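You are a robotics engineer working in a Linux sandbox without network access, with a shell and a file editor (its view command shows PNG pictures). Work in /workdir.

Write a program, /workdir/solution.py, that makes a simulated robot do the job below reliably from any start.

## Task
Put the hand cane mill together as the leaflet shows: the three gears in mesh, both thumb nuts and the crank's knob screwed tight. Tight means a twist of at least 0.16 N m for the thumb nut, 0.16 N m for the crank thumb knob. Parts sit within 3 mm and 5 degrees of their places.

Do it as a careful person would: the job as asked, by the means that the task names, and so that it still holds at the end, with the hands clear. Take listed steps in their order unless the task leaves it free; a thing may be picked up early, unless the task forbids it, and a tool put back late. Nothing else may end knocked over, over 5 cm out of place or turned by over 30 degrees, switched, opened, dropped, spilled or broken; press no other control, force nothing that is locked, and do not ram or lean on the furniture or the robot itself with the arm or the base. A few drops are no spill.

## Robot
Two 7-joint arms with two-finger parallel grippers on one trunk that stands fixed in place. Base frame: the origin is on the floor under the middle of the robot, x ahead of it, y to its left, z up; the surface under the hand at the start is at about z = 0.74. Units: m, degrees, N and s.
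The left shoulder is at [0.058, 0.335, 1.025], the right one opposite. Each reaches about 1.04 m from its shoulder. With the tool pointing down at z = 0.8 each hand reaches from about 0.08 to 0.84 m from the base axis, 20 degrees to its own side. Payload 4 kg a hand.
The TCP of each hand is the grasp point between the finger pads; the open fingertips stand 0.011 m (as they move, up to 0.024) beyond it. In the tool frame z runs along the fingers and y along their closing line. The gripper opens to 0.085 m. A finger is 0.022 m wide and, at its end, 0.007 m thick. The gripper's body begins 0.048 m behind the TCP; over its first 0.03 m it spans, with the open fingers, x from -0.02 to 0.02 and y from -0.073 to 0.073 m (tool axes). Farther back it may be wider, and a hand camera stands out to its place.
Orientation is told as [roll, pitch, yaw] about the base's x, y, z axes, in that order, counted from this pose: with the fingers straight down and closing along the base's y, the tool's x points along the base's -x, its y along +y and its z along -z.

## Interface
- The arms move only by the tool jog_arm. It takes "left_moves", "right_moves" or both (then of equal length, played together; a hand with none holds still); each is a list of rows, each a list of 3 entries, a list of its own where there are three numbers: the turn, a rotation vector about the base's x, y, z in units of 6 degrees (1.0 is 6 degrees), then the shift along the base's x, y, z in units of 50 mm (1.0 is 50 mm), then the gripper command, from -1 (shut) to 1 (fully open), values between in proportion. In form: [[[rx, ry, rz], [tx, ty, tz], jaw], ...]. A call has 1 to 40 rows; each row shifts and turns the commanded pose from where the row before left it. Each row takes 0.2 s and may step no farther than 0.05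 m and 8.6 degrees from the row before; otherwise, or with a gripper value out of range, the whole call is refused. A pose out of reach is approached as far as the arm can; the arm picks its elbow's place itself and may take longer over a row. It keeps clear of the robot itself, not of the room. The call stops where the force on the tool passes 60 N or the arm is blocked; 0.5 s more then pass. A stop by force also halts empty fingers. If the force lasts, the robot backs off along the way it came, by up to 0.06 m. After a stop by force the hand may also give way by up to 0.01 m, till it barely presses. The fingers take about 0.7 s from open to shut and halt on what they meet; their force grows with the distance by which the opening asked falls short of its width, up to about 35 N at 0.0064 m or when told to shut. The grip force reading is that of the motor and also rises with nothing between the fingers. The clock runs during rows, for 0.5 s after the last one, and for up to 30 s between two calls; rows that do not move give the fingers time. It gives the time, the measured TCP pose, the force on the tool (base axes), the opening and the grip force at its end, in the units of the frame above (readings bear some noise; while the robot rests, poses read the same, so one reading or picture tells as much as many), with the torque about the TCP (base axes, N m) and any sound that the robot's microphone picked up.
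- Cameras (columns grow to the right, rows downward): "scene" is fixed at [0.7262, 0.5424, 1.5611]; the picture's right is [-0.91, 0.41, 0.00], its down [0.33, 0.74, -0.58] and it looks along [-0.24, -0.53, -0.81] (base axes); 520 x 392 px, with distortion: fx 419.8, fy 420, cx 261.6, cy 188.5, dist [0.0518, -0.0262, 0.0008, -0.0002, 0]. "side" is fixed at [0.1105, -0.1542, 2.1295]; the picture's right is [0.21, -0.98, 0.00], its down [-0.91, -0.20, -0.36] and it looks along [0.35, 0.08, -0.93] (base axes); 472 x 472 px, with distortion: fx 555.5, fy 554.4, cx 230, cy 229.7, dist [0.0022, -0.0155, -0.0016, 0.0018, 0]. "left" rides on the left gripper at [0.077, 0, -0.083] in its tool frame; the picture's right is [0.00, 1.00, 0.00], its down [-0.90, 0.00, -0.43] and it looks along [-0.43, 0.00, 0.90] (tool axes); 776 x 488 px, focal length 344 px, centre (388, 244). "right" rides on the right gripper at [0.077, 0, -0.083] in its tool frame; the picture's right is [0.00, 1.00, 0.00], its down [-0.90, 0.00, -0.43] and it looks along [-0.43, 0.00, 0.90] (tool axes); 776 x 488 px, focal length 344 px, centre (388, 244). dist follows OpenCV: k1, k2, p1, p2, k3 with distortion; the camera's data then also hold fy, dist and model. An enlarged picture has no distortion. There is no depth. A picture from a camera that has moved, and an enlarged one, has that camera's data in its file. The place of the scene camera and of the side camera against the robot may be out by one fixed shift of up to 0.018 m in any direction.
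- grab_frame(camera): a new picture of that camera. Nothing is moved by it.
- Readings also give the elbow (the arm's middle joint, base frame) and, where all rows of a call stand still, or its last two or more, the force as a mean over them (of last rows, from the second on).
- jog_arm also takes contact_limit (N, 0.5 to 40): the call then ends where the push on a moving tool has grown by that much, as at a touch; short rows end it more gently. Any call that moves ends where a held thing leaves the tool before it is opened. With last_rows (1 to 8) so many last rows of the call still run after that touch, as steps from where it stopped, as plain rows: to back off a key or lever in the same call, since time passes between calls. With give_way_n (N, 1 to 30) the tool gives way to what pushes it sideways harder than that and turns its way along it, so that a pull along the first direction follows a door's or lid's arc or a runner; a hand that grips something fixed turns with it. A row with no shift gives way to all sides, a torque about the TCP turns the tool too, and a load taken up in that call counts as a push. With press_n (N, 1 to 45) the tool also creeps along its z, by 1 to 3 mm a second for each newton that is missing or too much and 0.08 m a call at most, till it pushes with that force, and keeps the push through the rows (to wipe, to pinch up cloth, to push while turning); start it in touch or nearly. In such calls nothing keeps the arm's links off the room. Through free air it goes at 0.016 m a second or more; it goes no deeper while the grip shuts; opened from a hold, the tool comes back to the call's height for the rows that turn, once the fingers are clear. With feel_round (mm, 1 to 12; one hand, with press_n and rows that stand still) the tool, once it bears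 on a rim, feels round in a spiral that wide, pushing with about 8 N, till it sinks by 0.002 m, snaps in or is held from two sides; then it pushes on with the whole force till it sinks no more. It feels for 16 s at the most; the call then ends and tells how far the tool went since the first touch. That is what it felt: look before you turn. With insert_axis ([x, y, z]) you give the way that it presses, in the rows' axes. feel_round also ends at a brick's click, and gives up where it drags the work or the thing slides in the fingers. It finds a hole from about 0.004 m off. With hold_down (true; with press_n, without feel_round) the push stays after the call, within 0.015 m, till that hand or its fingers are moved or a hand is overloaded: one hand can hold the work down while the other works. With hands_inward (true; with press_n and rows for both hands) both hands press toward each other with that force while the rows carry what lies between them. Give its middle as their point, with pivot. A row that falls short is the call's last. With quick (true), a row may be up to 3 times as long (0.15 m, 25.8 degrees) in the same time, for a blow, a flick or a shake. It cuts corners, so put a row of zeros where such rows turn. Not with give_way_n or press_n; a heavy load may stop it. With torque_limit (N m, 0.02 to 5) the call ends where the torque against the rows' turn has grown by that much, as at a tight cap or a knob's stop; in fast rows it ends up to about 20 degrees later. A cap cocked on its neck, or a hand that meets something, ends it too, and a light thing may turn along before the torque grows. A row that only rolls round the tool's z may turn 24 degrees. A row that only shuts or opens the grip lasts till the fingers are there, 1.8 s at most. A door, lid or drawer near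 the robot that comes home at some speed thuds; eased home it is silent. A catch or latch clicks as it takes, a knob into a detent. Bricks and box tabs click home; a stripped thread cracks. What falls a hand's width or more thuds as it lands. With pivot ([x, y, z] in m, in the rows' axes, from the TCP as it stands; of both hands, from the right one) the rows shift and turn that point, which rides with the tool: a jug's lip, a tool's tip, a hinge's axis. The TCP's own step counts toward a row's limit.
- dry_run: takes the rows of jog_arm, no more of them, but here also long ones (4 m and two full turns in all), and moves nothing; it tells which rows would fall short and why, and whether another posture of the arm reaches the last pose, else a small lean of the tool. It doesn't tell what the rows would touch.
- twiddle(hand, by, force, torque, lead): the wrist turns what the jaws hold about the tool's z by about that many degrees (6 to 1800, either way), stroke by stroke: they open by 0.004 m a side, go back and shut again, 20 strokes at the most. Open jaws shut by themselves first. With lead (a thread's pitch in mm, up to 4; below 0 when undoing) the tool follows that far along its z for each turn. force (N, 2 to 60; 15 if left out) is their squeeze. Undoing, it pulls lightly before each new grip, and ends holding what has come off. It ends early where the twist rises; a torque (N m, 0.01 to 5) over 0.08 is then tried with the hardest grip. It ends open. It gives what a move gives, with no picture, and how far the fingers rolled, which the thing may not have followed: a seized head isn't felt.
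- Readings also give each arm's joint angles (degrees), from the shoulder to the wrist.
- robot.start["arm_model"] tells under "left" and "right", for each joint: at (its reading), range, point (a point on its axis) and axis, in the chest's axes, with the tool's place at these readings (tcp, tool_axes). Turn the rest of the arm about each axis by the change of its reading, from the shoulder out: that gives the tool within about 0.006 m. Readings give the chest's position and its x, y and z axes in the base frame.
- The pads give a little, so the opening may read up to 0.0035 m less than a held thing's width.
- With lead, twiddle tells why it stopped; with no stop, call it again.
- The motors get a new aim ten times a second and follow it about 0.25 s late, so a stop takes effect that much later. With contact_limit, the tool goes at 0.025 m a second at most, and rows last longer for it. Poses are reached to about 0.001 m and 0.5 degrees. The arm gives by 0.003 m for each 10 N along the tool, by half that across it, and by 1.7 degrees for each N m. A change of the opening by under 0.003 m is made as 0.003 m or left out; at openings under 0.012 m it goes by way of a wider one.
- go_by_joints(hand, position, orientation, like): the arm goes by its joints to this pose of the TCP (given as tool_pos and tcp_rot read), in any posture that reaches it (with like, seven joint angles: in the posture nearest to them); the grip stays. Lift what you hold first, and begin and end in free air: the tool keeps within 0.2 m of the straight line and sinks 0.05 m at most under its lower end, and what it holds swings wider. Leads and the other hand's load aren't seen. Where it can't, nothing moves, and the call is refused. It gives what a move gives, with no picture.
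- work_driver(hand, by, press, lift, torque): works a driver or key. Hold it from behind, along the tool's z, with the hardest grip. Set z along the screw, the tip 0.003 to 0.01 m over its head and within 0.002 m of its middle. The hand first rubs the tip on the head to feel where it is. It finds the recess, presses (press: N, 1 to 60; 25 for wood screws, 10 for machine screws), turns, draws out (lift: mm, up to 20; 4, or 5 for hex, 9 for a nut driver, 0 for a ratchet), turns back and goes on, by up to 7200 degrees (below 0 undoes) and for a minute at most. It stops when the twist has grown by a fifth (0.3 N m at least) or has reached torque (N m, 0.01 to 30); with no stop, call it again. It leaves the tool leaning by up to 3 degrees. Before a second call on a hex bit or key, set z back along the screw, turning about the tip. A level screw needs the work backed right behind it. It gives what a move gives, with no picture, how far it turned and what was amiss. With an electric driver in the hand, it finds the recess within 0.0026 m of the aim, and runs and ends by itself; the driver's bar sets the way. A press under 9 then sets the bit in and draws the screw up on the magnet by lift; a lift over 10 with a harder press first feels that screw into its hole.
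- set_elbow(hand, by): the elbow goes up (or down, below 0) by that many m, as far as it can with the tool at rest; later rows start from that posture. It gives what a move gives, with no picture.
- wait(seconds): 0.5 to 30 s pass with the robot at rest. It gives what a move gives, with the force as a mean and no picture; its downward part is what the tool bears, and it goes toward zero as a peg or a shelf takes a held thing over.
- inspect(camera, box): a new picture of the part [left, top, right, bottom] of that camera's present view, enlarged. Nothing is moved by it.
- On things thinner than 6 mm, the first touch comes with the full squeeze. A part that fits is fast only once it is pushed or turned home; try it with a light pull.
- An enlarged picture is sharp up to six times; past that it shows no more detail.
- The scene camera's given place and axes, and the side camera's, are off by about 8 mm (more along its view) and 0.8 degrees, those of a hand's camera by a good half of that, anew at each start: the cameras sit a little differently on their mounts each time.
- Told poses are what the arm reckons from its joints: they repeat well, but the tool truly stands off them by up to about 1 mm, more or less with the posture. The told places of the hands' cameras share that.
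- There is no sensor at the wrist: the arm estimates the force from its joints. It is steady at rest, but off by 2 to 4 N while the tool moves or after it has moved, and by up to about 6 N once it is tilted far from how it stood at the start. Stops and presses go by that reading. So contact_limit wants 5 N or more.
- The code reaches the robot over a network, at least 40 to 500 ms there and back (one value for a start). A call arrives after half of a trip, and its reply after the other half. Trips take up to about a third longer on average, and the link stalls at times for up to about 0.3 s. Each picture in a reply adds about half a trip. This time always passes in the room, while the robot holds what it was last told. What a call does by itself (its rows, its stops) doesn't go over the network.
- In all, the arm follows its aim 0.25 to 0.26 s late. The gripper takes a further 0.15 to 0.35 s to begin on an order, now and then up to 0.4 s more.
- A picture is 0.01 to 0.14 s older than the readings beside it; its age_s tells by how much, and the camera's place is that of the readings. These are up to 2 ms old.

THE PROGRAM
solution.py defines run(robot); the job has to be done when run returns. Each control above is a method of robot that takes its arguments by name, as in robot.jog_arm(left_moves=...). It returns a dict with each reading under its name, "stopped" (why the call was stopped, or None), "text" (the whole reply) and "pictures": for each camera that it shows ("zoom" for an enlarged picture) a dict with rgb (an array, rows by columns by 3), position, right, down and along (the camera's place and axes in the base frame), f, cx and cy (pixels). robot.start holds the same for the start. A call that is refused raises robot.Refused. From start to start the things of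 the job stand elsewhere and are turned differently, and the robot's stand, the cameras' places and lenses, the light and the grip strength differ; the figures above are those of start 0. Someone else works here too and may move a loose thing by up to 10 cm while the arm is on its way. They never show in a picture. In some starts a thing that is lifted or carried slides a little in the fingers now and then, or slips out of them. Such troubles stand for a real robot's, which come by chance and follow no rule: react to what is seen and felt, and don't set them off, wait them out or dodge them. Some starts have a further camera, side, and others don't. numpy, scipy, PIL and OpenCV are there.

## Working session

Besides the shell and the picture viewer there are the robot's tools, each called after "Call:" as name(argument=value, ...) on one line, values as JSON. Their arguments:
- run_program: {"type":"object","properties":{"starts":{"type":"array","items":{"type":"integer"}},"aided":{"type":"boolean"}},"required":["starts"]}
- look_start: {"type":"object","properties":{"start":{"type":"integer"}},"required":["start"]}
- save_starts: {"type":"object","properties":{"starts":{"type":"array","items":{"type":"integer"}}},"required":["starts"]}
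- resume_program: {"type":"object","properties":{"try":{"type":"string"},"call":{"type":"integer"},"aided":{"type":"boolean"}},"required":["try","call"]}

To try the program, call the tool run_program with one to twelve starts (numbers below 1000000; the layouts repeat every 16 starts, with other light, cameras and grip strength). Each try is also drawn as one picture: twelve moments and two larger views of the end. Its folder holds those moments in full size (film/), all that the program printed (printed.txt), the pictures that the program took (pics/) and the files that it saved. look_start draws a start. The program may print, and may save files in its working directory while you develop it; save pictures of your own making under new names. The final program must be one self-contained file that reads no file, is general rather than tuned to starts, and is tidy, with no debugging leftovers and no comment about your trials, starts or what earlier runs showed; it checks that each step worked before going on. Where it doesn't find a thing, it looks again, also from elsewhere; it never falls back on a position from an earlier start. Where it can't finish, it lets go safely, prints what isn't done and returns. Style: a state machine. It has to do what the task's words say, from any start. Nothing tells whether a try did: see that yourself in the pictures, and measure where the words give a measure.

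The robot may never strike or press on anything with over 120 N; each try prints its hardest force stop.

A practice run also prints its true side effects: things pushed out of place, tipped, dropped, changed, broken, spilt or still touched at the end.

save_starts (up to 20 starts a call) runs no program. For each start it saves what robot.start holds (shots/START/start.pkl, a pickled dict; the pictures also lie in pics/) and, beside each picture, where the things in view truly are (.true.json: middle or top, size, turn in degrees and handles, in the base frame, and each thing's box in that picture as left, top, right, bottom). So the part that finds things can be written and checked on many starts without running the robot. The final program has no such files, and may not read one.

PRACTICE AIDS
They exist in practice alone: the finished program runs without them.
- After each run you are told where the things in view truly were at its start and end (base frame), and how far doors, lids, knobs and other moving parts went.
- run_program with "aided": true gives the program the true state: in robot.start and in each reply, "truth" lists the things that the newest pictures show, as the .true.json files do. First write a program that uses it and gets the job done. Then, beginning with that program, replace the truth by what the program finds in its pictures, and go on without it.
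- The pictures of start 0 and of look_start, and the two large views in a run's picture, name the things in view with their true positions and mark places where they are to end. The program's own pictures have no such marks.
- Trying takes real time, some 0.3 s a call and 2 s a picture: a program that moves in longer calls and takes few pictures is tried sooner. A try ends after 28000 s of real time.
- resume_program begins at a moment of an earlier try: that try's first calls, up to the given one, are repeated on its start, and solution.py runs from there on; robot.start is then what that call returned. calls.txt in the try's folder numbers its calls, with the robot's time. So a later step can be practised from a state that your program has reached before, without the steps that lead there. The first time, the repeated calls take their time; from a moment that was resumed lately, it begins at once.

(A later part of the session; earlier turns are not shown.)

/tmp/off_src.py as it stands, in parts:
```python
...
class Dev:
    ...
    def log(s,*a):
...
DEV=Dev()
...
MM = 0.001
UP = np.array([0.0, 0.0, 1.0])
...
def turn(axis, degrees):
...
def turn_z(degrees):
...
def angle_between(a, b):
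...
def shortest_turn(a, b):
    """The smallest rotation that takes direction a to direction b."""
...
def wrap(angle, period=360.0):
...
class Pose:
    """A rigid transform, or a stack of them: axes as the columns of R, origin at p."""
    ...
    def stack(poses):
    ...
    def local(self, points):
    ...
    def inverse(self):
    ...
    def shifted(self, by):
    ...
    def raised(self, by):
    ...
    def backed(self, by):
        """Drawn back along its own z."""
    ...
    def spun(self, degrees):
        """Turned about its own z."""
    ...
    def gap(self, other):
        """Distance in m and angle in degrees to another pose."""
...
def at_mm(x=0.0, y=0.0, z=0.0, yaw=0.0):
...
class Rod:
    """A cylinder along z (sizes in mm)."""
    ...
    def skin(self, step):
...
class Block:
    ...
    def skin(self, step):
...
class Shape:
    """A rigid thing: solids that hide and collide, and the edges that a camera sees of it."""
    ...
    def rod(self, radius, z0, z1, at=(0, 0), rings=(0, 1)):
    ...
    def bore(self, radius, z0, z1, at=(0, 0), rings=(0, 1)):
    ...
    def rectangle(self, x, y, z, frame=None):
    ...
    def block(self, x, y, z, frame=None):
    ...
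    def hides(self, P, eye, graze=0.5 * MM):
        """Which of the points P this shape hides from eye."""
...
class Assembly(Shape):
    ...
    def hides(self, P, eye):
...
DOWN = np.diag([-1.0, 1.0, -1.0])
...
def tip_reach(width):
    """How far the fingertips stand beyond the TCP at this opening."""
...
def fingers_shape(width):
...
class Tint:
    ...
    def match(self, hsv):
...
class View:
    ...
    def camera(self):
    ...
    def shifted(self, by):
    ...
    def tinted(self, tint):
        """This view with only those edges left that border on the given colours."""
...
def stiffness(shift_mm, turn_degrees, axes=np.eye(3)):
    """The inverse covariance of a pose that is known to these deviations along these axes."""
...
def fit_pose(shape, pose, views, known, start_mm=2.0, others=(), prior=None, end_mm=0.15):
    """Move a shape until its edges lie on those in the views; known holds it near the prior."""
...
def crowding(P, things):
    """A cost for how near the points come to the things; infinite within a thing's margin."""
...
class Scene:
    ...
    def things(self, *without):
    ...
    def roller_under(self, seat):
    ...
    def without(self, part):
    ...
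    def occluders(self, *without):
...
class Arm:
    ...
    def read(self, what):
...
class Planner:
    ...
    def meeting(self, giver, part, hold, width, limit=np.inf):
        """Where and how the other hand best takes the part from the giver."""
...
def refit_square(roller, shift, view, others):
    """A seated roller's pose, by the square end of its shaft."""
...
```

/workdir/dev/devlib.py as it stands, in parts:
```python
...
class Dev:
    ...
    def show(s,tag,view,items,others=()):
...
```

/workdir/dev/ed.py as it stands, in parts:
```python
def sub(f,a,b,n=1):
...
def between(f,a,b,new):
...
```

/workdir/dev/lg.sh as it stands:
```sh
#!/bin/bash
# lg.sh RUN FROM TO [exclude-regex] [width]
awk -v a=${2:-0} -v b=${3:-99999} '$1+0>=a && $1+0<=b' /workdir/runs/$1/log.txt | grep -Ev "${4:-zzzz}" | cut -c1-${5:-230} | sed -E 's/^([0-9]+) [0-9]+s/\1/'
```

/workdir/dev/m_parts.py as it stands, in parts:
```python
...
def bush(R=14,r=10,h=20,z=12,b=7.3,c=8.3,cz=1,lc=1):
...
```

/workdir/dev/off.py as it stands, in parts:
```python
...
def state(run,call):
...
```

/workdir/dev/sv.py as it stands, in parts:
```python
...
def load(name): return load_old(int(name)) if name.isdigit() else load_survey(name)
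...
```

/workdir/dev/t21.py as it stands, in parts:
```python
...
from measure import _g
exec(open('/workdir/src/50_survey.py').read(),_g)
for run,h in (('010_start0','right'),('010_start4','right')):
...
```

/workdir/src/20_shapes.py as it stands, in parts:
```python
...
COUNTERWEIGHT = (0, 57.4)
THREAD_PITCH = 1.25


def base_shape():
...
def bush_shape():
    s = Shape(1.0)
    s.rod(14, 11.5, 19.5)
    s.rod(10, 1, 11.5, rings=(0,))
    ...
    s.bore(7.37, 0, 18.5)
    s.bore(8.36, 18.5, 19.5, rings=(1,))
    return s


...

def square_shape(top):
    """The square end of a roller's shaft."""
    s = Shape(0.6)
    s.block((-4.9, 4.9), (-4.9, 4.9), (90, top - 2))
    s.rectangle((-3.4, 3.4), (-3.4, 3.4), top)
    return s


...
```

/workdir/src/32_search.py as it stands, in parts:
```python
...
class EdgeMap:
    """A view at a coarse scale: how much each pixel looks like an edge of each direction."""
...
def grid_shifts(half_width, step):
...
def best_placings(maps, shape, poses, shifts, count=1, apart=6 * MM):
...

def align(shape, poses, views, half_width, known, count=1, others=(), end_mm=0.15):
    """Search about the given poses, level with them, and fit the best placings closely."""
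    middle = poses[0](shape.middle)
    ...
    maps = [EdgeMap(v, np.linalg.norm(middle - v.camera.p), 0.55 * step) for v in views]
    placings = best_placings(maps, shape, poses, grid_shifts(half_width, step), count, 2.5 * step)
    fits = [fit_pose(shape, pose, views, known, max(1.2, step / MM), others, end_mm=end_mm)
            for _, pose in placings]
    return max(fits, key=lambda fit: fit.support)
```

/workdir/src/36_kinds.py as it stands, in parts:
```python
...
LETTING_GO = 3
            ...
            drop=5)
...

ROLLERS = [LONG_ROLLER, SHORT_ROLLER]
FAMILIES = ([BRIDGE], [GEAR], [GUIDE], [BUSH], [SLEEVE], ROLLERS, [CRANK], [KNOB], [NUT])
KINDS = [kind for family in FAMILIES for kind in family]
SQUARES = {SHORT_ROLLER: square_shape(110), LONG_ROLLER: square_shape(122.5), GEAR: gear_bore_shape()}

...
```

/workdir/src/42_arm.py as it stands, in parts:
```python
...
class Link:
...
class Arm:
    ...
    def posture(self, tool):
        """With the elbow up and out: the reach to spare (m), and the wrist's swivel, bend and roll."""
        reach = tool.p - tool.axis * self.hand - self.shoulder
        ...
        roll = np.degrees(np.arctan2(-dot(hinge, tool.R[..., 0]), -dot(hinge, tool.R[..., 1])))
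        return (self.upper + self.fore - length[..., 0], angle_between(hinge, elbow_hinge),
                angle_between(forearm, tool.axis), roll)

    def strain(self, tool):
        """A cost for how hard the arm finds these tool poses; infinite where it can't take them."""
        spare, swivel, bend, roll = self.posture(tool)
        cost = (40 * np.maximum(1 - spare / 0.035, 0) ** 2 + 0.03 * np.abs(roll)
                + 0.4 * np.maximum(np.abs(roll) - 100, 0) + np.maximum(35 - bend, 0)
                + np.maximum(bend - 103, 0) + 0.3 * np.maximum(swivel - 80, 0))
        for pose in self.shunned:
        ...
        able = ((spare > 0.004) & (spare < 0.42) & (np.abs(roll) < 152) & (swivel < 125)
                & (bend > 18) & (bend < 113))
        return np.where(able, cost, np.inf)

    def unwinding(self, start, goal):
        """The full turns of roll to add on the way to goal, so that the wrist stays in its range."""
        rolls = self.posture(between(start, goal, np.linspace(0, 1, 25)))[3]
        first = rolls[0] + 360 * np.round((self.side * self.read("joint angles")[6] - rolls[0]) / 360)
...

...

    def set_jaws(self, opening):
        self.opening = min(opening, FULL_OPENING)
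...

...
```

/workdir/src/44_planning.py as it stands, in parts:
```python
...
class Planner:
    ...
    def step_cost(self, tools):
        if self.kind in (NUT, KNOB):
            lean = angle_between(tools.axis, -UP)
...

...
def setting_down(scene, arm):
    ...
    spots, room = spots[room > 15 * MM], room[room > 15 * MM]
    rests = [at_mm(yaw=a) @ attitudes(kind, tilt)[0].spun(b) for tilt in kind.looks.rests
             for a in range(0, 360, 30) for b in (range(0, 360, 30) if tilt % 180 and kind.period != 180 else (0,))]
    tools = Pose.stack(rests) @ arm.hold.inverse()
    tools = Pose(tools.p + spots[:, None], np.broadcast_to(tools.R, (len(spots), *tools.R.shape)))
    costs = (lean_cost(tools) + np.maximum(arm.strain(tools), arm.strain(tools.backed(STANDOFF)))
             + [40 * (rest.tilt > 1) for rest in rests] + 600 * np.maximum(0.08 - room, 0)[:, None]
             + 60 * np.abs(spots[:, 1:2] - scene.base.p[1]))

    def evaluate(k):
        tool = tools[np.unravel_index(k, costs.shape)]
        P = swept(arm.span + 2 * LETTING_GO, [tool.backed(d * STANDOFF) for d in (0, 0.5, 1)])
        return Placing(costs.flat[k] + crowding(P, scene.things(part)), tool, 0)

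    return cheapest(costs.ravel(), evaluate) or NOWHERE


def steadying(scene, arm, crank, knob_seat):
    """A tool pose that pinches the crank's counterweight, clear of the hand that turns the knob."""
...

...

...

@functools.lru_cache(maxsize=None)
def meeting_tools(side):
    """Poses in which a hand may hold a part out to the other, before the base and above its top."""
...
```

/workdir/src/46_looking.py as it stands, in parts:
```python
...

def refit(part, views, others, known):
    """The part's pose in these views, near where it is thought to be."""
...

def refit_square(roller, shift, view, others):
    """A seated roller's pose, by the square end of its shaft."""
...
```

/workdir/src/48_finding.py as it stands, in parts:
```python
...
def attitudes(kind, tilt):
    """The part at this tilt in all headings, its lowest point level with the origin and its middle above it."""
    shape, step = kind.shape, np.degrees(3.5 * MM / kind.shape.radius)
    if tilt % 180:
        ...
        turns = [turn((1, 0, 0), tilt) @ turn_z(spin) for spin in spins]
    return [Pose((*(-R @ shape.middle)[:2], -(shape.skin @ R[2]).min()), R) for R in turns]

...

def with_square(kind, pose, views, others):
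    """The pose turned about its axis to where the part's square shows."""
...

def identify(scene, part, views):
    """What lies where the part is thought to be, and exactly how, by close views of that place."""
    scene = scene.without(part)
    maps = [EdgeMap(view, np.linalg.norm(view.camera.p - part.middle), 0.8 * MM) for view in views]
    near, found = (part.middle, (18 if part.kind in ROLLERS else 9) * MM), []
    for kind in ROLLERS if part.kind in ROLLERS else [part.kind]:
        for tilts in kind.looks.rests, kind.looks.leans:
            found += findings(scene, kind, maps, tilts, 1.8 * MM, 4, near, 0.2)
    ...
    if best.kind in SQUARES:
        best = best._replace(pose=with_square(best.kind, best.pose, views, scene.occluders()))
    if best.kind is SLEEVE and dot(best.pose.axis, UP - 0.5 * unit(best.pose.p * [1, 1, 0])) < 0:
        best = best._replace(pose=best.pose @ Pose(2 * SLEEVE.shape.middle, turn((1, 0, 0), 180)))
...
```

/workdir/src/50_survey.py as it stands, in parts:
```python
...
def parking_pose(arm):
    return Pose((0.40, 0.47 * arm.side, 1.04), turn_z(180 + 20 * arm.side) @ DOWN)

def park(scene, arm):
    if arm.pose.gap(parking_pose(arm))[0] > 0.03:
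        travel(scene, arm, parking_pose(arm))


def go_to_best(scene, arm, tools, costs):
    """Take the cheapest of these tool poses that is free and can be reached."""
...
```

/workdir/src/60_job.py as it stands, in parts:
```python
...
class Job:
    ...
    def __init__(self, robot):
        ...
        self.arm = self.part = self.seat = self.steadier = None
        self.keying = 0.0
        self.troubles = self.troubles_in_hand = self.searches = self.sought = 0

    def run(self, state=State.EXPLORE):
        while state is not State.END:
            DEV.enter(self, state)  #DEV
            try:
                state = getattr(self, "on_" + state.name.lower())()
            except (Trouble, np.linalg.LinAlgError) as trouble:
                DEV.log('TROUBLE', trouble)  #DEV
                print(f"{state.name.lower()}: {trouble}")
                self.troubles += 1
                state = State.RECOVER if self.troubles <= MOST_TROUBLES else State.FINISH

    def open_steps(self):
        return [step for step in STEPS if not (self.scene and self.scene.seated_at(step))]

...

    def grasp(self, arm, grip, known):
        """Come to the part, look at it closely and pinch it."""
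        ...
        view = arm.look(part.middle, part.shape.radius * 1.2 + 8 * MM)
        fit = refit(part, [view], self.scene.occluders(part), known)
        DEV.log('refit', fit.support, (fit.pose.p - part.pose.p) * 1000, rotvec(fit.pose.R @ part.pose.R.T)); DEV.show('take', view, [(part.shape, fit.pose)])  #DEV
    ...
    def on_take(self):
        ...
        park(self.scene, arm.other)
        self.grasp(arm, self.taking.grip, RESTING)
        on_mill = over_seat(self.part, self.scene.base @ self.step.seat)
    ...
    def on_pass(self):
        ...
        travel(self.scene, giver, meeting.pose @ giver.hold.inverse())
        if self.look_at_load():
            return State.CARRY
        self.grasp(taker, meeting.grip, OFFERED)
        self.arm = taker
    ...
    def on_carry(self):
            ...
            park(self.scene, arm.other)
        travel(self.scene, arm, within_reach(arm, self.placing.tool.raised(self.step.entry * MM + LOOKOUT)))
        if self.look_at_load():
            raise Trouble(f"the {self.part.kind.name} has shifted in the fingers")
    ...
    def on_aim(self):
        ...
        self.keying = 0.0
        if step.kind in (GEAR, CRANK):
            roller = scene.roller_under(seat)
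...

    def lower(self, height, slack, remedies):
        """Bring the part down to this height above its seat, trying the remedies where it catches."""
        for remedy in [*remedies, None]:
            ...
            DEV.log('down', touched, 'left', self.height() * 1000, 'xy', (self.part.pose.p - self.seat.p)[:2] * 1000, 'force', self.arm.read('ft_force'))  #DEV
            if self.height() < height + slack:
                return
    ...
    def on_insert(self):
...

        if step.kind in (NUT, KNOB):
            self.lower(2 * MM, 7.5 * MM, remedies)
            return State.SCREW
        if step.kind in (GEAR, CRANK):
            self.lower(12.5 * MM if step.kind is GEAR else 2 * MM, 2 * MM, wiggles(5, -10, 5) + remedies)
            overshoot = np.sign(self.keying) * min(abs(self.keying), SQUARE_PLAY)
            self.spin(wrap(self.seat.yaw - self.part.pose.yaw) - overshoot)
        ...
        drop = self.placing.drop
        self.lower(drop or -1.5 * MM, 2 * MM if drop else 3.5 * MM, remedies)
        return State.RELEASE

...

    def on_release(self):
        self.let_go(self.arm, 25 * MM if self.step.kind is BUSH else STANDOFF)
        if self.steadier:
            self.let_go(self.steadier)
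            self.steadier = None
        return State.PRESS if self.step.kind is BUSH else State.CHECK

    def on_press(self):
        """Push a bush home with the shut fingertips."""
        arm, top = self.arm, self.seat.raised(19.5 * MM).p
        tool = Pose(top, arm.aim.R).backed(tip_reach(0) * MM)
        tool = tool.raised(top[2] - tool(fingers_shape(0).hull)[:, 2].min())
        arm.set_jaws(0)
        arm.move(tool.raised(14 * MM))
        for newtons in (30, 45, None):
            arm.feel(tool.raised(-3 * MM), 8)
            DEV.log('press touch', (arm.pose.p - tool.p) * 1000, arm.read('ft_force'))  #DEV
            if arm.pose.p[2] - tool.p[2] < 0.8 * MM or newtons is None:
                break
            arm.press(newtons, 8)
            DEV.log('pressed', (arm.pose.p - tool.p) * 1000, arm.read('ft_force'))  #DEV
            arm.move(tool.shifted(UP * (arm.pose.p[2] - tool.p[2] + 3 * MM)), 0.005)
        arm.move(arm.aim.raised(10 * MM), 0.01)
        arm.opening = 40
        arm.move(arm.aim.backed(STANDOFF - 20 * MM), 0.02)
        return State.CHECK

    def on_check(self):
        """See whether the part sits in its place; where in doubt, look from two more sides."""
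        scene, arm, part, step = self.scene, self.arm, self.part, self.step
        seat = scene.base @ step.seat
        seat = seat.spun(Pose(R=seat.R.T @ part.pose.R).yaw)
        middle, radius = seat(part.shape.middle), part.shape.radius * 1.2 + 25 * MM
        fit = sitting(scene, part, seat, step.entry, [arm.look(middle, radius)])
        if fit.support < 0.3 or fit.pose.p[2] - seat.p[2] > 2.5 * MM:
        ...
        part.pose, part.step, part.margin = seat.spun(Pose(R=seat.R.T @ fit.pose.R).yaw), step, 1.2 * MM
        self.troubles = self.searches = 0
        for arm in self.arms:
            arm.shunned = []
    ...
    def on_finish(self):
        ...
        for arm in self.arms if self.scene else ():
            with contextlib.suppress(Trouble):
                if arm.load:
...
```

```bash
cd /workdir; cat dev/devlib.py; dev/lg.sh 017_start49 185 216 'zzzz' 220 | head -50
```

```text
# ---- development aids
import pickle, time, io, base64, zlib
class Dev:
    def __init__(s): s.f=None; s.n=0; s.t=0; s.calls=0; s.t0=time.process_time(); s.truth={}; s.stop=99; s.verbose=False; s.states=True
    def log(s,*a):
        if s.f is None: s.f=open('log.txt','w')
        def f(x):
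            if isinstance(x,(float,np.floating)): return '%.2f'%x
            if isinstance(x,np.ndarray): return '['+' '.join('%.2f'%v for v in x.ravel())+']'
            return str(x)
        s.f.write('%d %.0fs '%(s.calls,s.t)+' '.join(map(f,a))+'\n'); s.f.flush()
    def called(s,control,arguments,reply):
        s.calls+=1; s.t=reply.get('t',s.t)
        for t in reply.get('truth',[]): s.truth[t['name'],tuple(t['centre'])]=t
        special=control=='twiddle' or any(k in arguments for k in('press_n','torque_limit','give_way_n'))
        if special or s.verbose and control=='jog_arm':
            s.log('   text',control,' | '.join(l for l in reply['text'].split('\n') if not l.startswith(('left_','right_','chest','t:','truth')))[:330])
        elif reply.get('stopped') and 'changed by as much' not in str(reply['stopped']): s.log('   stopped',control,str(reply['stopped'])[:200])
        for k in reply:
            if ('sound' in k or 'heard' in k) and reply[k]: s.log('   SOUND',k,reply[k])
        if control=='dry_run' and any('fall short' in k for k in reply): s.log('   dry',reply['text'][:300].replace('\n',' | '))
    def show(s,tag,view,items,others=()):
        im=view.rgb.copy()
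        for shape,pose in items:
            for u in view.project(pose(view.visible_edges(shape,pose,others)[0])):
                cv2.circle(im,(int(round(u[0]*8)),int(round(u[1]*8))),5,(255,0,255),-1,cv2.LINE_AA,3)
        cv2.putText(im,'%d %s'%(s.calls,tag),(4,22),0,.75,(255,255,0),2)
        cv2.imwrite('o%04d_%s.jpg'%(s.calls,tag.replace(' ','_')),im[...,::-1],[1,85])
    def joints(s,arm):
        sp,sw,b,r=arm.posture(arm.pose); s.log('   joints',arm.name,arm.read('joint angles'),'model spare',sp*1000,'swivel',sw,'bend',b,'roll',r*arm.side)
    def names(s):
        N={k:v for k,v in globals().items() if isinstance(v,(type,Shape,Kind,Placing)) and getattr(v,'__module__',__name__)==__name__}
        for k,st in enumerate(STEPS): N['step%d'%k]=st
        for k in KINDS: N['shape '+k.name]=k.shape; N['looks '+k.name]=k.looks
        return N
    def save(s,job,state):
        N={id(v):k for k,v in s.names().items()}
        class P(pickle.Pickler):
            def persistent_id(p,o):
                if o is job.link.robot: return 'robot'
                if isinstance(o,Planner): return None
                if isinstance(o,np.ndarray) and o.dtype==np.uint8 and o.size>1e5: return 'none'
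                if isinstance(o,np.ndarray) and o.dtype==np.float32 and o.size>1e5: return 'none'
                return N.get(id(o))
        pl=getattr(job,'planner',None); keep=pl and pl.checked
        if pl: pl.checked={}
        with open('s%04d.pkl'%s.calls,'wb') as f: P(f).dump((job,state.name,s.calls))
        if pl: pl.checked=keep
    def load(s,blob,robot):
        N=s.names(); N['robot']=robot; N['none']=None
        class U(pickle.Unpickler):
            def persistent_load(u,k): return N[k]
        job,state,s.calls=U(io.BytesIO(zlib.decompress(base64.b85decode(blob)))).load()
        fresh=Job.__new__(Job); s.patch(job)
        return job,State[state]
    def patch(s,job): pass
    def enter(s,job,state):
        s.log('==',state.name,job.step.kind.name if job.step and state.name!='CHOOSE' else '','cpu %.0f'%(time.process_time()-s.t0))
        if job.scene and s.states: s.save(job,state)
        if state.name=='CHOOSE' and job.scene and len(job.scene.seated())>=s.stop: raise SystemExit
    def survey(s,views,base,tag='survey'):
        pickle.dump(dict(views=[(cv2.imencode('.png',v.rgb)[1],v.told.p,v.told.R,v.f,v.centre,v.mount.error.p,v.mount.error.R,v.blockers[0][1].p,v.blockers[0][1].R) for v in views],base=(base.p,base.R),truth=list(s.truth.values())),open('%s%04d.pkl'%(tag,s.calls),'wb'))
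DEV=Dev()


186 == CHECK bronze bush cpu 83
187 sitting 0.84 220 [-0.56 0.09 1.30] yaw -15.03 higher 0.88 [0.10 0.47 3.03]
187 == CHOOSE  cpu 83
187 plan bronze bush left cost 82.14 width 28 lean 0.26 at [521.47 -92.04 749.83] tilt 179.74
187 == EXAMINE bronze bush cpu 96
198    identify b 0.86 350 t180 | b 0.86 350 t180 | b 0.37 87 t167 | b 0.37 81 t70 | b 0.36 84 t169 | b 0.36 80 t70 | b 0.30 56 t7
198 examined bronze bush 0.86 [-0.35 1.04 -0.39] tilt 179.81
198 plan bronze bush left cost 87.92 width 28 lean 0.19 at [521.12 -91.00 749.44] tilt 179.81
198 == TAKE bronze bush cpu 109
202 refit 0.90 [-0.45 0.00 0.10] [-0.17 -0.07 -1.29]
205 shut False 28.00 [34.70] [-0.08 0.10 -0.29] [0.80 -0.80 1.10]
207    held same 0.75 256 [-0.42 -0.07 -0.48] [-0.13 -0.13 -0.01] moved 0.75 255 [-0.29 -0.08 -0.63] [-0.17 -0.19 -2.89]
207 == CARRY bronze bush cpu 109
207 placing inf 0
207 == PASS bronze bush cpu 109
207 meeting 27.86 28 [578.51 34.28 880.22] [-0.00 -1.00 -0.00] [-0.04 1.00 -0.08]
210    held same 0.74 256 [-0.11 0.05 -0.23] [0.05 0.00 -0.00] moved 0.74 256 [-0.12 0.05 -0.22] [0.06 0.01 -0.16]
214 refit 0.20 [-1.77 -8.08 -1.23] [-0.11 0.00 0.21]
214 TROUBLE the bronze bush doesn't show where it was
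214 == RECOVER bronze bush cpu 110
```

```bash
cd /workdir; grep -n "TROUBLE" runs/017_start62/log.txt | cut -c1-150; tail -8 runs/017_start62/log.txt | cut -c1-200; ls runs/017_start*/exam* | wc -l; cat dev/sv.py; grep -h -B1 "examined.*roller" runs/017*/log.txt | cut -c1-170
```

```text
132:212 405s TROUBLE the bronze bush doesn't show where it was
140:224 427s TROUBLE the bronze bush doesn't show where it was
148:236 449s TROUBLE the bronze bush doesn't show where it was
156:248 470s TROUBLE the bronze bush doesn't show where it was
162:256 481s TROUBLE the left arm finds no way there
170:266 497s TROUBLE the bronze bush doesn't show where it was
178:278 519s TROUBLE the bronze bush doesn't show where it was
186:290 541s TROUBLE the bronze bush doesn't show where it was
192:298 552s TROUBLE the left arm finds no way there
200:308 568s TROUBLE the bronze bush doesn't show where it was
301 557s meeting 29.08 28 [476.88 23.70 924.76] [0.00 -0.97 -0.26] [-0.22 0.97 0.13]
304 560s    held same 0.70 197 [-0.04 -0.02 -0.04] [-0.04 -0.06 0.01] moved 0.71 197 [-0.05 -0.02 -0.03] [-0.06 -0.08 -0.01]
308 568s refit 0.12 [-6.23 -3.63 1.15] [-0.43 -0.17 3.21]
308 568s TROUBLE the bronze bush doesn't show where it was
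308 568s == FINISH bronze bush cpu 139
311 574s    dry left hand would fall short: row 17, 18, 19, 20, 21, 22, 23, 24, 25, 26, 27 (row 17: joint 1 at its end (1 is at the shoulder); short by 0.006 m and 3.0 degrees; another posture of the 
312 574s    dry left hand would fall short: row 17, 18, 19, 20, 21, 22, 23, 24, 25, 26, 27, 29, 30 (row 17: joint 1 at its end (1 is at the shoulder); short by 0.003 m and 2.0 degrees; another posture
313 574s    dry left hand would fall short: row 18, 19, 20, 21, 22, 23, 24, 25, 26, 27, 30, 31 (row 18: joint 1 at its end (1 is at the shoulder); short by 0.011 m and 6.0 degrees; another posture of 
49
from off import *
import pickle
def load_survey(run):
    S=pickle.load(open(f'/workdir/runs/{run}' if run.endswith('.pkl') else sorted(glob.glob(f'/workdir/runs/{run}/survey*.pkl'))[0],'rb')); V=[]
    for png,p,R,f,c,ep,eR,tp,tR in S['views']:
        m=Mount(); m.error=Pose(ep,eR); rgb=cv2.imdecode(png,1)
        v=View(dict(rgb=rgb,right=R[:,0],down=R[:,1],along=R[:,2],position=p,f=f,cx=c[0]+.5,cy=c[1]+.5),m,[(fingers_shape(85),Pose(tp,tR))]); V.append(v)
    return V,Pose(*S['base']),S['truth']
EYE=Pose((0.077,0,-0.083),nearest_rotation(np.column_stack([[0,1,0],[-.9,0,-.43],[-.43,0,.9]])))
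def load_old(n,close=False):
    C=pickle.load(open('/workdir/dev/cal005.pkl','rb'))[n]; M={}; V=[]
    for h in C[0]: M[h]=Mount(); M[h].error=Pose(*C[0][h])
    F=sorted(f for f in glob.glob(f'/workdir/runs/005_start{n}/pics/*.png') if not os.path.basename(f).startswith('000'))
    for k,f in enumerate(F):
        if not (k>=22 if close else k<9 or 13<=k<19): continue
        d=json.load(open(f[:-4]+'.json')); d['rgb']=np.array(Image.open(f).convert('RGB'))
        v=View(d,M['right' if k<13 else 'left']); v.blockers=[(fingers_shape(0),v.told@EYE.inverse())]; V.append(v)
    return V,Pose(*C[1]),pickle.load(open(f'/workdir/runs/005_start{n}/truth.pkl','rb'))
def load(name): return load_old(int(name)) if name.isdigit() else load_survey(name)
SETS=['1','2','3','6','7','9','11','12','13','14','010_start0','011_start4','011_start8','011_start15']
KN={k.name:k for k in KINDS}
if __name__=='__main__':
    V,b,T=load(sys.argv[1]); sheet([v.rgb for v in V],4,width=1900)
334 535s    squares [0.69 0.69 0.69 0.69 0.18 0.15 0.27 0.69 0.69]
334 535s examined short roller 0.64 [0.21 0.04 -0.15] tilt 0.20
--
365 577s    squares [0.74 0.74 0.74 0.23 0.07 0.07 0.74 0.74 0.74]
365 577s examined short roller 0.70 [0.99 0.70 -0.43] tilt 0.05
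--
396 620s    squares [0.64 0.64 0.64 0.64 0.23 0.24 0.24 0.28 0.64]
396 620s examined long roller 0.63 [-0.18 1.43 -0.30] tilt 0.04
--
235 365s    squares [0.22 0.22 0.17 0.17 0.25 0.33 0.33 0.33 0.33]
235 365s examined long roller 0.48 [0.52 0.27 12.69] tilt 0.20
--
248 385s    squares [0.67 0.67 0.67 0.40 0.15 0.25 0.67 0.67 0.67]
248 385s examined short roller 0.70 [-0.26 0.06 0.17] tilt 0.05
--
277 432s    squares [0.61 0.61 0.60 0.40 0.26 0.26 0.26 0.61 0.60]
277 432s examined long roller 0.73 [-11.56 -2.18 0.43] tilt 89.95
--
290 452s    squares [0.62 0.62 0.62 0.28 0.19 0.23 0.23 0.61 0.62]
290 452s examined short roller 0.59 [-0.02 0.26 -0.08] tilt 0.17
--
321 506s    squares [0.58 0.58 0.58 0.58 0.33 0.37 0.30 0.58 0.58]
321 506s examined long roller 0.64 [-0.43 0.13 0.19] tilt 89.91
```

```bash
cd /workdir; cp -r src bak/src_c; cd dev; cat > /tmp/e1.py <<'EOF'
import sys; sys.path.insert(0,'/workdir/dev')
from ed import *
# 1 search plane
sub('32_search.py','''def align(shape, poses, views, half_width, known, count=1, others=(), end_mm=0.15):
    """Search about the given poses, level with them, and fit the best placings closely."""''',
'''def align(shape, poses, views, half_width, known, count=1, others=(), across=UP):
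    """Search about the given poses, in the plane across a direction, and fit the best placings closely."""''')
sub('32_search.py','''    placings = best_placings(maps, shape, poses, grid_shifts(half_width, step), count, 2.5 * step)
    fits = [fit_pose(shape, pose, views, known, max(1.2, step / MM), others, end_mm=end_mm)
            for _, pose in placings]
''','''    shifts = grid_shifts(half_width, step) @ shortest_turn(UP, across).T
    fits = [fit_pose(shape, pose, views, known, max(1.2, step / MM), others)
            for _, pose in best_placings(maps, shape, poses, shifts, count, 2.5 * step)]
''')
between('46_looking.py','def refit(part','def refit_square','''def refit(part, view, others, offered):
    """The pose of a part that lies about or is held out by the other hand, near where it is thought to be."""
    spins = (0, -4, 4, -8, 8) if part.kind.period else (0,)
    known, across = (OFFERED, view.camera.p - part.middle) if offered else (RESTING, UP)
    return align(part.shape, [part.pose.spun(spin) for spin in spins], [view.tinted(part.kind.looks.edge_tint)],
                 6 * MM, known, 3, others, across)


''')
sub('60_job.py','def grasp(self, arm, grip, known):','def grasp(self, arm, grip):')
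sub('60_job.py','refit(part, [view], self.scene.occluders(part), known)','refit(part, view, self.scene.occluders(part), arm.other.load is part)')
sub('60_job.py','self.grasp(arm, self.taking.grip, RESTING)','self.grasp(arm, self.taking.grip)')
sub('60_job.py','self.grasp(taker, meeting.grip, OFFERED)','self.grasp(taker, meeting.grip)')
# 7 identify
between('48_finding.py','def with_square','def identify','''def with_square(finding, kind, views, others):
    """The finding as a part of this kind, turned to where its square shows and rated by that square."""
    pose, known = finding.pose, stiffness(0.3, (0.1, 0.1, 0.3 if kind is GEAR else 8), finding.pose.R)
    fits = [fit_pose(SQUARES[kind], pose.spun(spin), views, known, 0.8, others)
            for spin in range(0, 90, 30 if kind is GEAR else 10)]
    best = max(fits, key=lambda fit: fit.support)
    DEV.log('   squares', kind.name, np.array([f.support for f in fits]))  #DEV
    return Finding(finding.score, best.support, kind, pose.spun(Pose(R=pose.R.T @ best.pose.R).yaw))


''')
sub('48_finding.py','''    for kind in ROLLERS if part.kind in ROLLERS else [part.kind]:
''','''    for kind in family:
''')
sub('48_finding.py','''    scene = scene.without(part)
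    maps = [EdgeMap(view, np.linalg''','''    scene, family = scene.without(part), next(family for family in FAMILIES if part.kind in family)
    maps = [EdgeMap(view, np.linalg''')
sub('48_finding.py','''        best = best._replace(pose=with_square(best.kind, best.pose, views, scene.occluders()))
''','''        best = max((with_square(best, kind, views, scene.occluders()) for kind in family),
                   key=lambda finding: finding.evidence + 0.04 * (finding.kind is part.kind))
''')
sub('20_shapes.py','''def square_shape(top):
    """The square end of a roller's shaft."""
    s = Shape(0.6)
    s.block((-4.9, 4.9), (-4.9, 4.9), (90, top - 2))
    s.rectangle((-3.4, 3.4), (-3.4, 3.4), top)
''','''def square_shape(top, tip_top=None):
    """The square end of a roller's shaft."""
    s = Shape(0.6)
    s.block((-4.9, 4.9), (-4.9, 4.9), (90, top - 2))
    s.rectangle((-3.4, 3.4), (-3.4, 3.4), top)
    if tip_top:
        s.rod(2.9, top, tip_top, rings=())
''')
sub('36_kinds.py','square_shape(122.5)','square_shape(122.5, 134)')
EOF
python3 /tmp/e1.py; cat > t36.py <<'EOF'
from sv import *
import re
for run in sorted(glob.glob('/workdir/runs/017*')):
    L=open(run+'/log.txt').read().split('\n')
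    for l in L:
        m=re.match(r'(\d+) \d+s examined (\w+ roller)',l)
        if not m: continue
        n=int(m.group(1)); r=os.path.basename(run)
        s=max(int(f[-8:-4]) for f in glob.glob(run+'/s0*.pkl') if int(f[-8:-4])<n)
        job=state(r,s); V,b,T=load(f'{r}/exam{n:04d}.pkl')
        f=identify(job.scene,job.part,V); print(r,n,job.part.kind.name,'->',f.kind.name,round(f.evidence,2),round(f.pose.tilt))
EOF
OMP_NUM_THREADS=1 python3 t36.py | grep -v identify | cut -c1-150
```

```text
323 0s    squares long roller [0.29 0.29 0.29 0.15 0.15 0.13 0.20 0.29 0.29]
323 0s    squares short roller [0.69 0.69 0.69 0.69 0.18 0.15 0.27 0.69 0.69]
017_start48 334 short roller -> short roller 0.69 0
356 0s    squares long roller [0.36 0.36 0.36 0.15 0.08 0.06 0.16 0.36 0.36]
356 0s    squares short roller [0.74 0.74 0.74 0.23 0.07 0.07 0.74 0.74 0.74]
017_start48 365 short roller -> short roller 0.74 0
387 0s    squares long roller [0.66 0.66 0.66 0.66 0.26 0.26 0.30 0.33 0.66]
387 0s    squares short roller [0.43 0.43 0.43 0.30 0.24 0.24 0.25 0.25 0.43]
017_start48 396 long roller -> long roller 0.66 0
226 0s    squares long roller [0.20 0.20 0.17 0.15 0.33 0.32 0.32 0.32 0.32]
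226 0s    squares short roller [0.67 0.41 0.14 0.67 0.67 0.67 0.67 0.67 0.67]
017_start50 235 short roller -> short roller 0.67 0
237 0s    squares long roller [0.39 0.39 0.39 0.21 0.17 0.20 0.23 0.39 0.39]
237 0s    squares short roller [0.67 0.67 0.67 0.40 0.15 0.25 0.67 0.67 0.67]
017_start50 248 short roller -> short roller 0.67 0
268 0s    squares long roller [0.59 0.59 0.59 0.58 0.30 0.30 0.30 0.61 0.60]
268 0s    squares short roller [0.43 0.43 0.43 0.17 0.17 0.17 0.17 0.43 0.43]
017_start50 277 short roller -> long roller 0.61 90
279 0s    squares long roller [0.29 0.29 0.24 0.12 0.15 0.17 0.17 0.15 0.29]
279 0s    squares short roller [0.62 0.62 0.62 0.28 0.19 0.23 0.23 0.61 0.62]
017_start50 290 short roller -> short roller 0.62 0
310 0s    squares long roller [0.60 0.60 0.60 0.60 0.29 0.29 0.30 0.60 0.60]
310 0s    squares short roller [0.41 0.41 0.41 0.41 0.28 0.22 0.22 0.41 0.41]
017_start50 321 long roller -> long roller 0.6 90
```

```bash
cd /workdir; grep -h -E "press touch|pressed|plan bronze" runs/017*/log.txt runs/011*/log.txt | awk '/plan/{arm=$6; next} {print arm, $0}' | cut -c1-90 | head -40; python3 - <<'EOF'
import pickle,glob
S=pickle.load(open(glob.glob('/workdir/shots/*/start.pkl')[0],'rb'))
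print(S['arm_model']['left'])
EOF
```

```text
right 252 414s press touch [-0.20 0.08 -0.64] [-1.40 1.50 6.70]
right 286 463s press touch [0.66 -0.20 -0.93] [-0.50 0.70 5.20]
right 320 517s press touch [0.30 -0.11 -0.58] [-1.40 1.00 4.80]
right 142 298s press touch [0.01 0.10 5.53] [-2.20 -1.70 4.70]
right 143 301s pressed [-0.09 0.70 4.63] [-13.80 -5.20 29.70]
right 145 304s press touch [0.11 0.50 -0.37] [-13.40 -1.90 30.20]
right 181 370s press touch [-0.05 -0.41 7.58] [-1.10 -0.80 4.70]
right 182 373s pressed [-4.05 -2.31 -0.52] [-18.50 -7.70 27.60]
right 184 376s press touch [0.65 -0.21 0.28] [-17.80 -9.70 28.90]
right 143 238s press touch [0.34 -0.04 0.13] [-0.10 -1.50 6.60]
right 181 291s press touch [-0.01 -0.27 2.04] [0.70 -0.40 2.30]
right 182 294s pressed [0.19 -0.27 0.14] [-9.10 -4.90 29.60]
right 184 296s press touch [0.19 -0.27 0.14] [-9.70 -5.70 29.90]
right 220 349s press touch [-0.03 0.14 2.85] [0.70 -0.30 2.30]
right 221 351s pressed [-0.13 0.14 -0.05] [-10.00 -4.40 30.80]
right 223 354s press touch [0.17 -0.06 -0.05] [-10.20 -4.80 30.20]
right 140 256s press touch [0.19 -0.20 0.22] [-1.60 2.10 6.10]
right 176 311s press touch [-0.10 0.25 5.59] [-0.70 1.30 1.00]
right 177 313s pressed [-0.10 0.15 4.29] [-10.30 -2.90 29.50]
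right 179 316s press touch [0.90 -0.55 3.19] [-1.40 2.30 -0.90]
right 180 318s pressed [1.60 -0.15 -0.71] [-14.40 -6.00 44.80]
right 182 321s press touch [1.70 -0.55 -0.71] [-8.50 -5.20 41.00]
right 117 201s press touch [0.07 -0.09 -0.56] [-0.10 -0.60 5.80]
right 118 204s pressed [0.27 0.01 -0.56] [-16.90 -7.60 45.10]
right 142 246s press touch [-0.57 0.67 3.34] [0.60 0.10 2.80]
right 143 248s pressed [2.13 1.87 -8.56] [-11.60 -8.10 46.10]
right 166 292s press touch [-0.29 0.12 4.15] [-0.10 -0.20 1.40]
right 167 294s pressed [0.51 0.92 -0.25] [-19.80 -8.20 45.90]
right 119 179s press touch [0.06 -0.26 0.12] [-3.70 1.70 5.60]
right 120 182s pressed [0.56 2.14 -0.18] [-16.10 -0.70 46.40]
{'at': [-24.44, 15.09, -56.52, 88.8, 12.66, 82.78, 147.34], 'range': [[-175.0, 175.0], [-126.0, 126.0], [-175.0, 175.0], [2.0, 145.0], [-175.0, 175.0], [-117.0, 117.0], [-175.0, 175.0]], 'point': [[0.06, 0.33, -0.1284], [0.0578, 0.3349, 0.0], [0.105, 0.3634, 0.2031], [0.1516, 0.3807, 0.4076], [0.3224, 0.2635, 0.3833], [0.4108, 0.2065, 0.3703], [0.411, 0.2062, 0.2028]], 'axis': [[0.0, 0.0, -1.0], [-0.4138, 0.9104, 0.0], [0.237, 0.1077, 0.9655], [0.5049, 0.8354, -0.2171], [0.8348, -0.5366, -0.1233], [0.5407, 0.8412, 0.0004], [0.0022, -0.0009, -1.0]], 'slides': [False, False, False, False, False, False, False], 'tcp': [0.4113, 0.2061, 0.0608], 'tool_axes': [[-1.0, 0.0014, -0.0022], [0.0014, 1.0, -0.0009], [0.0022, -0.0009, -1.0]]}
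```

```bash
cd /workdir/dev; cat > /tmp/e2.py <<'EOF'
import sys; sys.path.insert(0,'/workdir/dev')
from ed import *
# 6 shoulder
sub('42_arm.py','''        """With the elbow up and out: the reach to spare (m), and the wrist's swivel, bend and roll."""''',
'''        """With the elbow up and out: the reach to spare (m), the upper arm's lean, the wrist's swivel, bend and roll."""''')
sub('42_arm.py','''        return (self.upper + self.fore - length[..., 0], angle_between(hinge, elbow_hinge),
                angle_between(forearm, tool.axis), roll)''','''        return (self.upper + self.fore - length[..., 0], angle_between(reach - forearm * self.fore, UP),
                angle_between(hinge, elbow_hinge), angle_between(forearm, tool.axis), roll)''')
sub('42_arm.py','spare, swivel, bend, roll = self.posture(tool)','spare, lean, swivel, bend, roll = self.posture(tool)')
sub('42_arm.py','''+ np.maximum(bend - 103, 0) + 0.3 * np.maximum(swivel - 80, 0))''','''+ np.maximum(bend - 103, 0) + 0.3 * np.maximum(swivel - 80, 0) + 1.5 * np.maximum(20 - lean, 0))''')
sub('42_arm.py','''                & (bend > 18) & (bend < 113))''','''                & (bend > 18) & (bend < 113) & (lean > 5))''')
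sub('42_arm.py','np.linspace(0, 1, 25)))[3]','np.linspace(0, 1, 25)))[-1]')
sub('42_arm.py','''    def set_jaws(self, opening):''','''    def right_shoulder(self):
        """If the shoulder has swung through its dead point, take the same pose with it swung back."""
        first, second, third, *rest = self.read("joint angles").tolist()
        if second < 0:
            self.link.call("go_by_joints", hand=self.name, position=self.read("tool_pos").tolist(),
                           orientation=self.read("tcp_rot").tolist(),
                           like=[wrap(first + 180), -second, wrap(third + 180), *rest])
            self.track()

    def set_jaws(self, opening):''')
sub('42_arm.py','right_shoulder','unfold')
sub('50_survey.py','Pose((0.40, 0.47 * arm.side, 1.04)','Pose((0.48, 0.50 * arm.side, 1.03)')
sub('50_survey.py','''        travel(scene, arm, parking_pose(arm))
''','''        travel(scene, arm, parking_pose(arm))
        DEV.log('parked', arm.name, arm.read('joint angles'))  #DEV
        arm.unfold()
''')
sub('../dev/devlib.py','sp,sw,b,r=arm.posture','sp,ln,sw,b,r=arm.posture')
# 2 press, 3 lookout, 5 setting down
sub('44_planning.py','''def steadying(scene''','''def pressing(scene, arm, bush, top):
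    """A tool pose that sets the shut fingertips flat on the top of a bush."""
    tools = Pose.stack([Pose(top, turn_z(yaw) @ turn((0, 1, 0), pitch) @ DOWN).backed(tip_reach(0) * MM)
                        for yaw in ALL_ROUND for pitch in (0, 4, -4)])
    bounds = (20 * lean_cost(tools) + np.maximum(arm.strain(tools), arm.strain(tools.backed(STANDOFF)))
              + 0.05 * angle_between(tools.R[..., 0], arm.pose.R[:, 0]))

    def evaluate(k):
        P = swept(0, [tools[k].raised(d * STANDOFF) for d in (0, 0.2, 0.5)])
        return Placing(bounds[k] + crowding(P, scene.things(bush)), tools[k], 0)

    return cheapest(bounds, evaluate) or NOWHERE


def peeking(arm, tool, target):
    """The tool pose, moved aside as far as its camera needs to see the target past the load."""
    P = Pose(target)(Rod(10, -12, 8).skin(5 * MM))

    def cost(pose):
        eye, blockers = pose(arm.eye.p), [(arm.load.shape, pose @ arm.hold), (fingers_shape(arm.width), pose)]
        hidden = np.any([shape.hides(place.local(P), place.local(eye)) for shape, place in blockers], 0)
        return 100 * hidden.mean() + 200 * tool.gap(pose)[0] + min(arm.strain(pose), 1000) / 4

    asides = itertools.product((0, -30), (0, 25, -25, 50, -50))
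    return min((within_reach(arm, tool.shifted(tool.R[:, :2] @ aside * [MM, MM, 0])) for aside in asides), key=cost)


def steadying(scene''')
between('44_planning.py','    rests = [at_mm(yaw=a) @ attitudes','    tools = Pose.stack(rests) @ arm.hold.inverse()','''    rests = [attitudes(kind, tilt)[0].spun(spin) for tilt in kind.looks.rests
             for spin in (range(0, 360, 30) if tilt % 180 and kind.period != 180 else (0,))]
    penalties = np.repeat([40 * (rest.tilt > 1) for rest in rests] + [150], 12)
    rests = [at_mm(yaw=yaw) @ rest for rest in rests + [resting(kind.shape, part.pose.R)] for yaw in range(0, 360, 30)]
''')
sub('44_planning.py','''             + [40 * (rest.tilt > 1) for rest in rests] + 600 * np.maximum(0.08 - room, 0)[:, None]
             + 60 * np.abs(spots[:, 1:2] - scene.base.p[1]))''','''             + penalties + 600 * np.maximum(0.08 - room, 0)[:, None] + 60 * np.abs(spots[:, 1:2] - scene.base.p[1]))''')
sub('44_planning.py','''        P = swept(arm.span + 2 * LETTING_GO, [tool.backed(d * STANDOFF) for d in (0, 0.5, 1)])
        return Placing(costs.flat[k] + crowding(P, scene.things(part)), tool, 0)

    return cheapest(costs.ravel(), evaluate) or NOWHERE''','''        P = swept(arm.span + 2 * LETTING_GO, [tool.backed(d * STANDOFF) for d in (0, 0.5, 1)])
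        cost = min(crowding(P + UP * drop * MM, scene.things(part)) + 10 * drop for drop in (0, 3, 8))
        return Placing(costs.flat[k] + cost, tool, 0)

    return cheapest(costs.ravel(), evaluate, tries=1500) or NOWHERE''')
between('48_finding.py','@functools.lru_cache(maxsize=None)\ndef attitudes','    shape, step = kind.shape','''def resting(shape, R):
    """The shape turned by R, with its lowest point level with the origin and its middle above it."""
    return Pose((*(-R @ shape.middle)[:2], -(shape.skin @ R[2]).min()), R)


@functools.lru_cache(maxsize=None)
def attitudes(kind, tilt):
    """The part resting at this tilt in all headings."""
''')
sub('48_finding.py','return [Pose((*(-R @ shape.middle)[:2], -(shape.skin @ R[2]).min()), R) for R in turns]','return [resting(shape, R) for R in turns]')
between('60_job.py','    def on_release','    def on_check','''    def on_release(self):
        self.let_go(self.arm)
        if self.steadier:
            self.let_go(self.steadier)
            self.steadier = None
        return State.PRESS if self.step.kind is BUSH else State.CHECK

    def on_press(self):
        """Push a bush home with the shut fingertips."""
        scene, top = self.scene, (self.scene.base @ self.step.seat).raised(BUSH_HEIGHT * MM).p
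        options = {arm: pressing(scene, arm, self.part, top + arm.bias) for arm in self.arms}
        self.arm = arm = min(options, key=lambda arm: options[arm].cost + 20 * (arm is not self.arm))
        tool = options[arm].tool
        if tool is None:
            raise Trouble("the bush can't be reached to press it")
        park(scene, arm.other)
        arm.set_jaws(0)
        travel(scene, arm, tool.raised(16 * MM))
        arm.feel(tool.raised(-3 * MM), 8)
        DEV.log('press touch', arm.name, (arm.pose.p - tool.p) * 1000, arm.read('ft_force'))  #DEV
        for newtons in (25, 35, 45, 45):
            arm.press(newtons, 10)
            DEV.log('pressed', (arm.pose.p - tool.p) * 1000, arm.read('ft_force'))  #DEV
            arm.move(tool.raised(max(arm.pose.p[2] - tool.p[2], 0) + 6 * MM), 0.005)
            arm.feel(tool.raised(-3 * MM), 8)
            DEV.log('press touch', (arm.pose.p - tool.p) * 1000, arm.read('ft_force'))  #DEV
            if arm.pose.p[2] - tool.p[2] < MM:
                break
        arm.move(arm.aim.raised(10 * MM), 0.01)
        arm.opening = 40
        arm.move(arm.aim.backed(STANDOFF - 20 * MM), 0.02)
        return State.CHECK

''')
sub('20_shapes.py','THREAD_PITCH = 1.25\n','THREAD_PITCH = 1.25\nBUSH_HEIGHT = 19.5\n')
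sub('20_shapes.py','s.rod(14, 11.5, 19.5)','s.rod(14, 11.5, BUSH_HEIGHT)')
sub('20_shapes.py','s.bore(8.36, 18.5, 19.5, rings=(1,))','s.bore(8.36, 18.5, BUSH_HEIGHT, rings=(1,))')
sub('60_job.py','''        travel(self.scene, arm, within_reach(arm, self.placing.tool.raised(self.step.entry * MM + LOOKOUT)))
''','''        lookout = within_reach(arm, self.placing.tool.raised(self.step.entry * MM + LOOKOUT))
        if self.step.kind in KEYED:
            lookout = peeking(arm, lookout, self.seat.raised(12 * MM).p)
        travel(self.scene, arm, lookout)
''')
between('60_job.py','        self.keying = 0.0\n        if step.kind in (GEAR, CRANK):','        if self.look_at_load():\n            raise Trouble(f"the {self.part.kind.name} has shifted in the fingers")\n        return State.INSERT','''        self.keying = 0.0
        if step.kind in KEYED:
            roller = scene.roller_under(seat)
            view = arm.look(seat.raised(12 * MM).p, 0.025)
            others = held + [(shape, pose.shifted(shift)) for shape, pose in scene.occluders(roller, self.part)]
            fit = refit_square(roller, shift, view, others)
            DEV.log('square', fit.support, fit.count, fit.pose.yaw, 'was', roller.pose.yaw, (fit.pose.p - roller.pose.p - shift) * 1000); DEV.show('square', view, [(SQUARES[roller.kind], fit.pose)], others)  #DEV
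            if fit.support > 0.35 and fit.count > 40:
                shift[:2] = (fit.pose.p - roller.pose.p)[:2]
                roller.pose = Pose(roller.pose.p, turn_z(fit.pose.yaw))
            self.keying = wrap(roller.pose.yaw - seat.yaw, 90)
        self.seat = seat.shifted(shift)
        entering = (self.seat.spun(self.keying) @ arm.hold.inverse()).raised(step.entry * MM)
        midway = within_reach(arm, entering.raised(LOOKOUT * 0.7))
        arm.follow(leg(arm.aim, midway, 0.03) + leg(midway, entering.raised(HOVER), 0.03))
''')
sub('36_kinds.py','ROLLERS = [LONG_ROLLER, SHORT_ROLLER]\n','ROLLERS, KEYED, THREADED = [LONG_ROLLER, SHORT_ROLLER], [GEAR, CRANK], [NUT, KNOB]\n')
sub('60_job.py','step.kind in (GEAR, CRANK)','step.kind in KEYED',0)
sub('60_job.py','step.kind in (NUT, KNOB)','step.kind in THREADED',0)
sub('44_planning.py','self.kind in (NUT, KNOB)','self.kind in THREADED',0)
sub('60_job.py','''        self.troubles = self.searches = 0
''','''        if step.kind in KEYED:
            roller = scene.roller_under(seat)
            roller.pose = Pose(roller.pose.p, part.pose.R)
        self.troubles = self.searches = 0
''')
# 4 lower
sub('60_job.py','''    def lower(self, height, slack, remedies):
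        """Bring the part down to this height above its seat, trying the remedies where it catches."""''','''    def lower(self, height, enough, remedies):
        """Bring the part down to a height above its seat, trying the remedies where it catches above enough."""''')
sub('60_job.py','if self.height() < height + slack:','if self.height() < enough:')
sub('60_job.py','self.lower(2 * MM, 7.5 * MM, remedies)','self.lower(2 * MM, 9.5 * MM, remedies)')
sub('60_job.py','''            self.lower(12.5 * MM if step.kind is GEAR else 2 * MM, 2 * MM, wiggles(5, -10, 5) + remedies)
''','''            on_square = 12.5 * MM if step.kind is GEAR else 2 * MM
            self.lower(on_square, on_square + 2.5 * MM, wiggles(5, -10, 5) + remedies)
''')
sub('60_job.py','''        self.lower(drop or -1.5 * MM, 2 * MM if drop else 3.5 * MM, remedies)
''','''        self.lower(drop or -1.5 * MM, max(drop + 2 * MM, 5 * MM), remedies)
''')
# 8
sub('60_job.py','''            except (Trouble, np.linalg.LinAlgError) as trouble:
                DEV.log('TROUBLE', trouble)  #DEV
''','''            except (Trouble, ValueError, IndexError, cv2.error) as trouble:
                DEV.log('TROUBLE', trouble if isinstance(trouble, Trouble) else __import__('traceback').format_exc())  #DEV
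''')
sub('60_job.py','with contextlib.suppress(Trouble):','with contextlib.suppress(Trouble, ValueError, IndexError):')
EOF
python3 /tmp/e2.py; cd ..; python3 dev/build.py; grep -n "CARRY mill crank" runs/017_start48/log.txt | head -3; grep -n "== PASS" runs/017_start62/log.txt | head -2;  grep -n "== RELEASE bronze" runs/017_start49/log.txt
```

```text
2702 lines 124660 bytes
487:768 1612s == CARRY mill crank cpu 156
505:793 1667s == CARRY mill crank cpu 158
523:820 1725s == CARRY mill crank cpu 159
128:205 390s == PASS bronze bush cpu 125
136:215 410s == PASS bronze bush cpu 126
84:137 290s == RELEASE bronze bush cpu 78
112:176 361s == RELEASE bronze bush cpu 83
```

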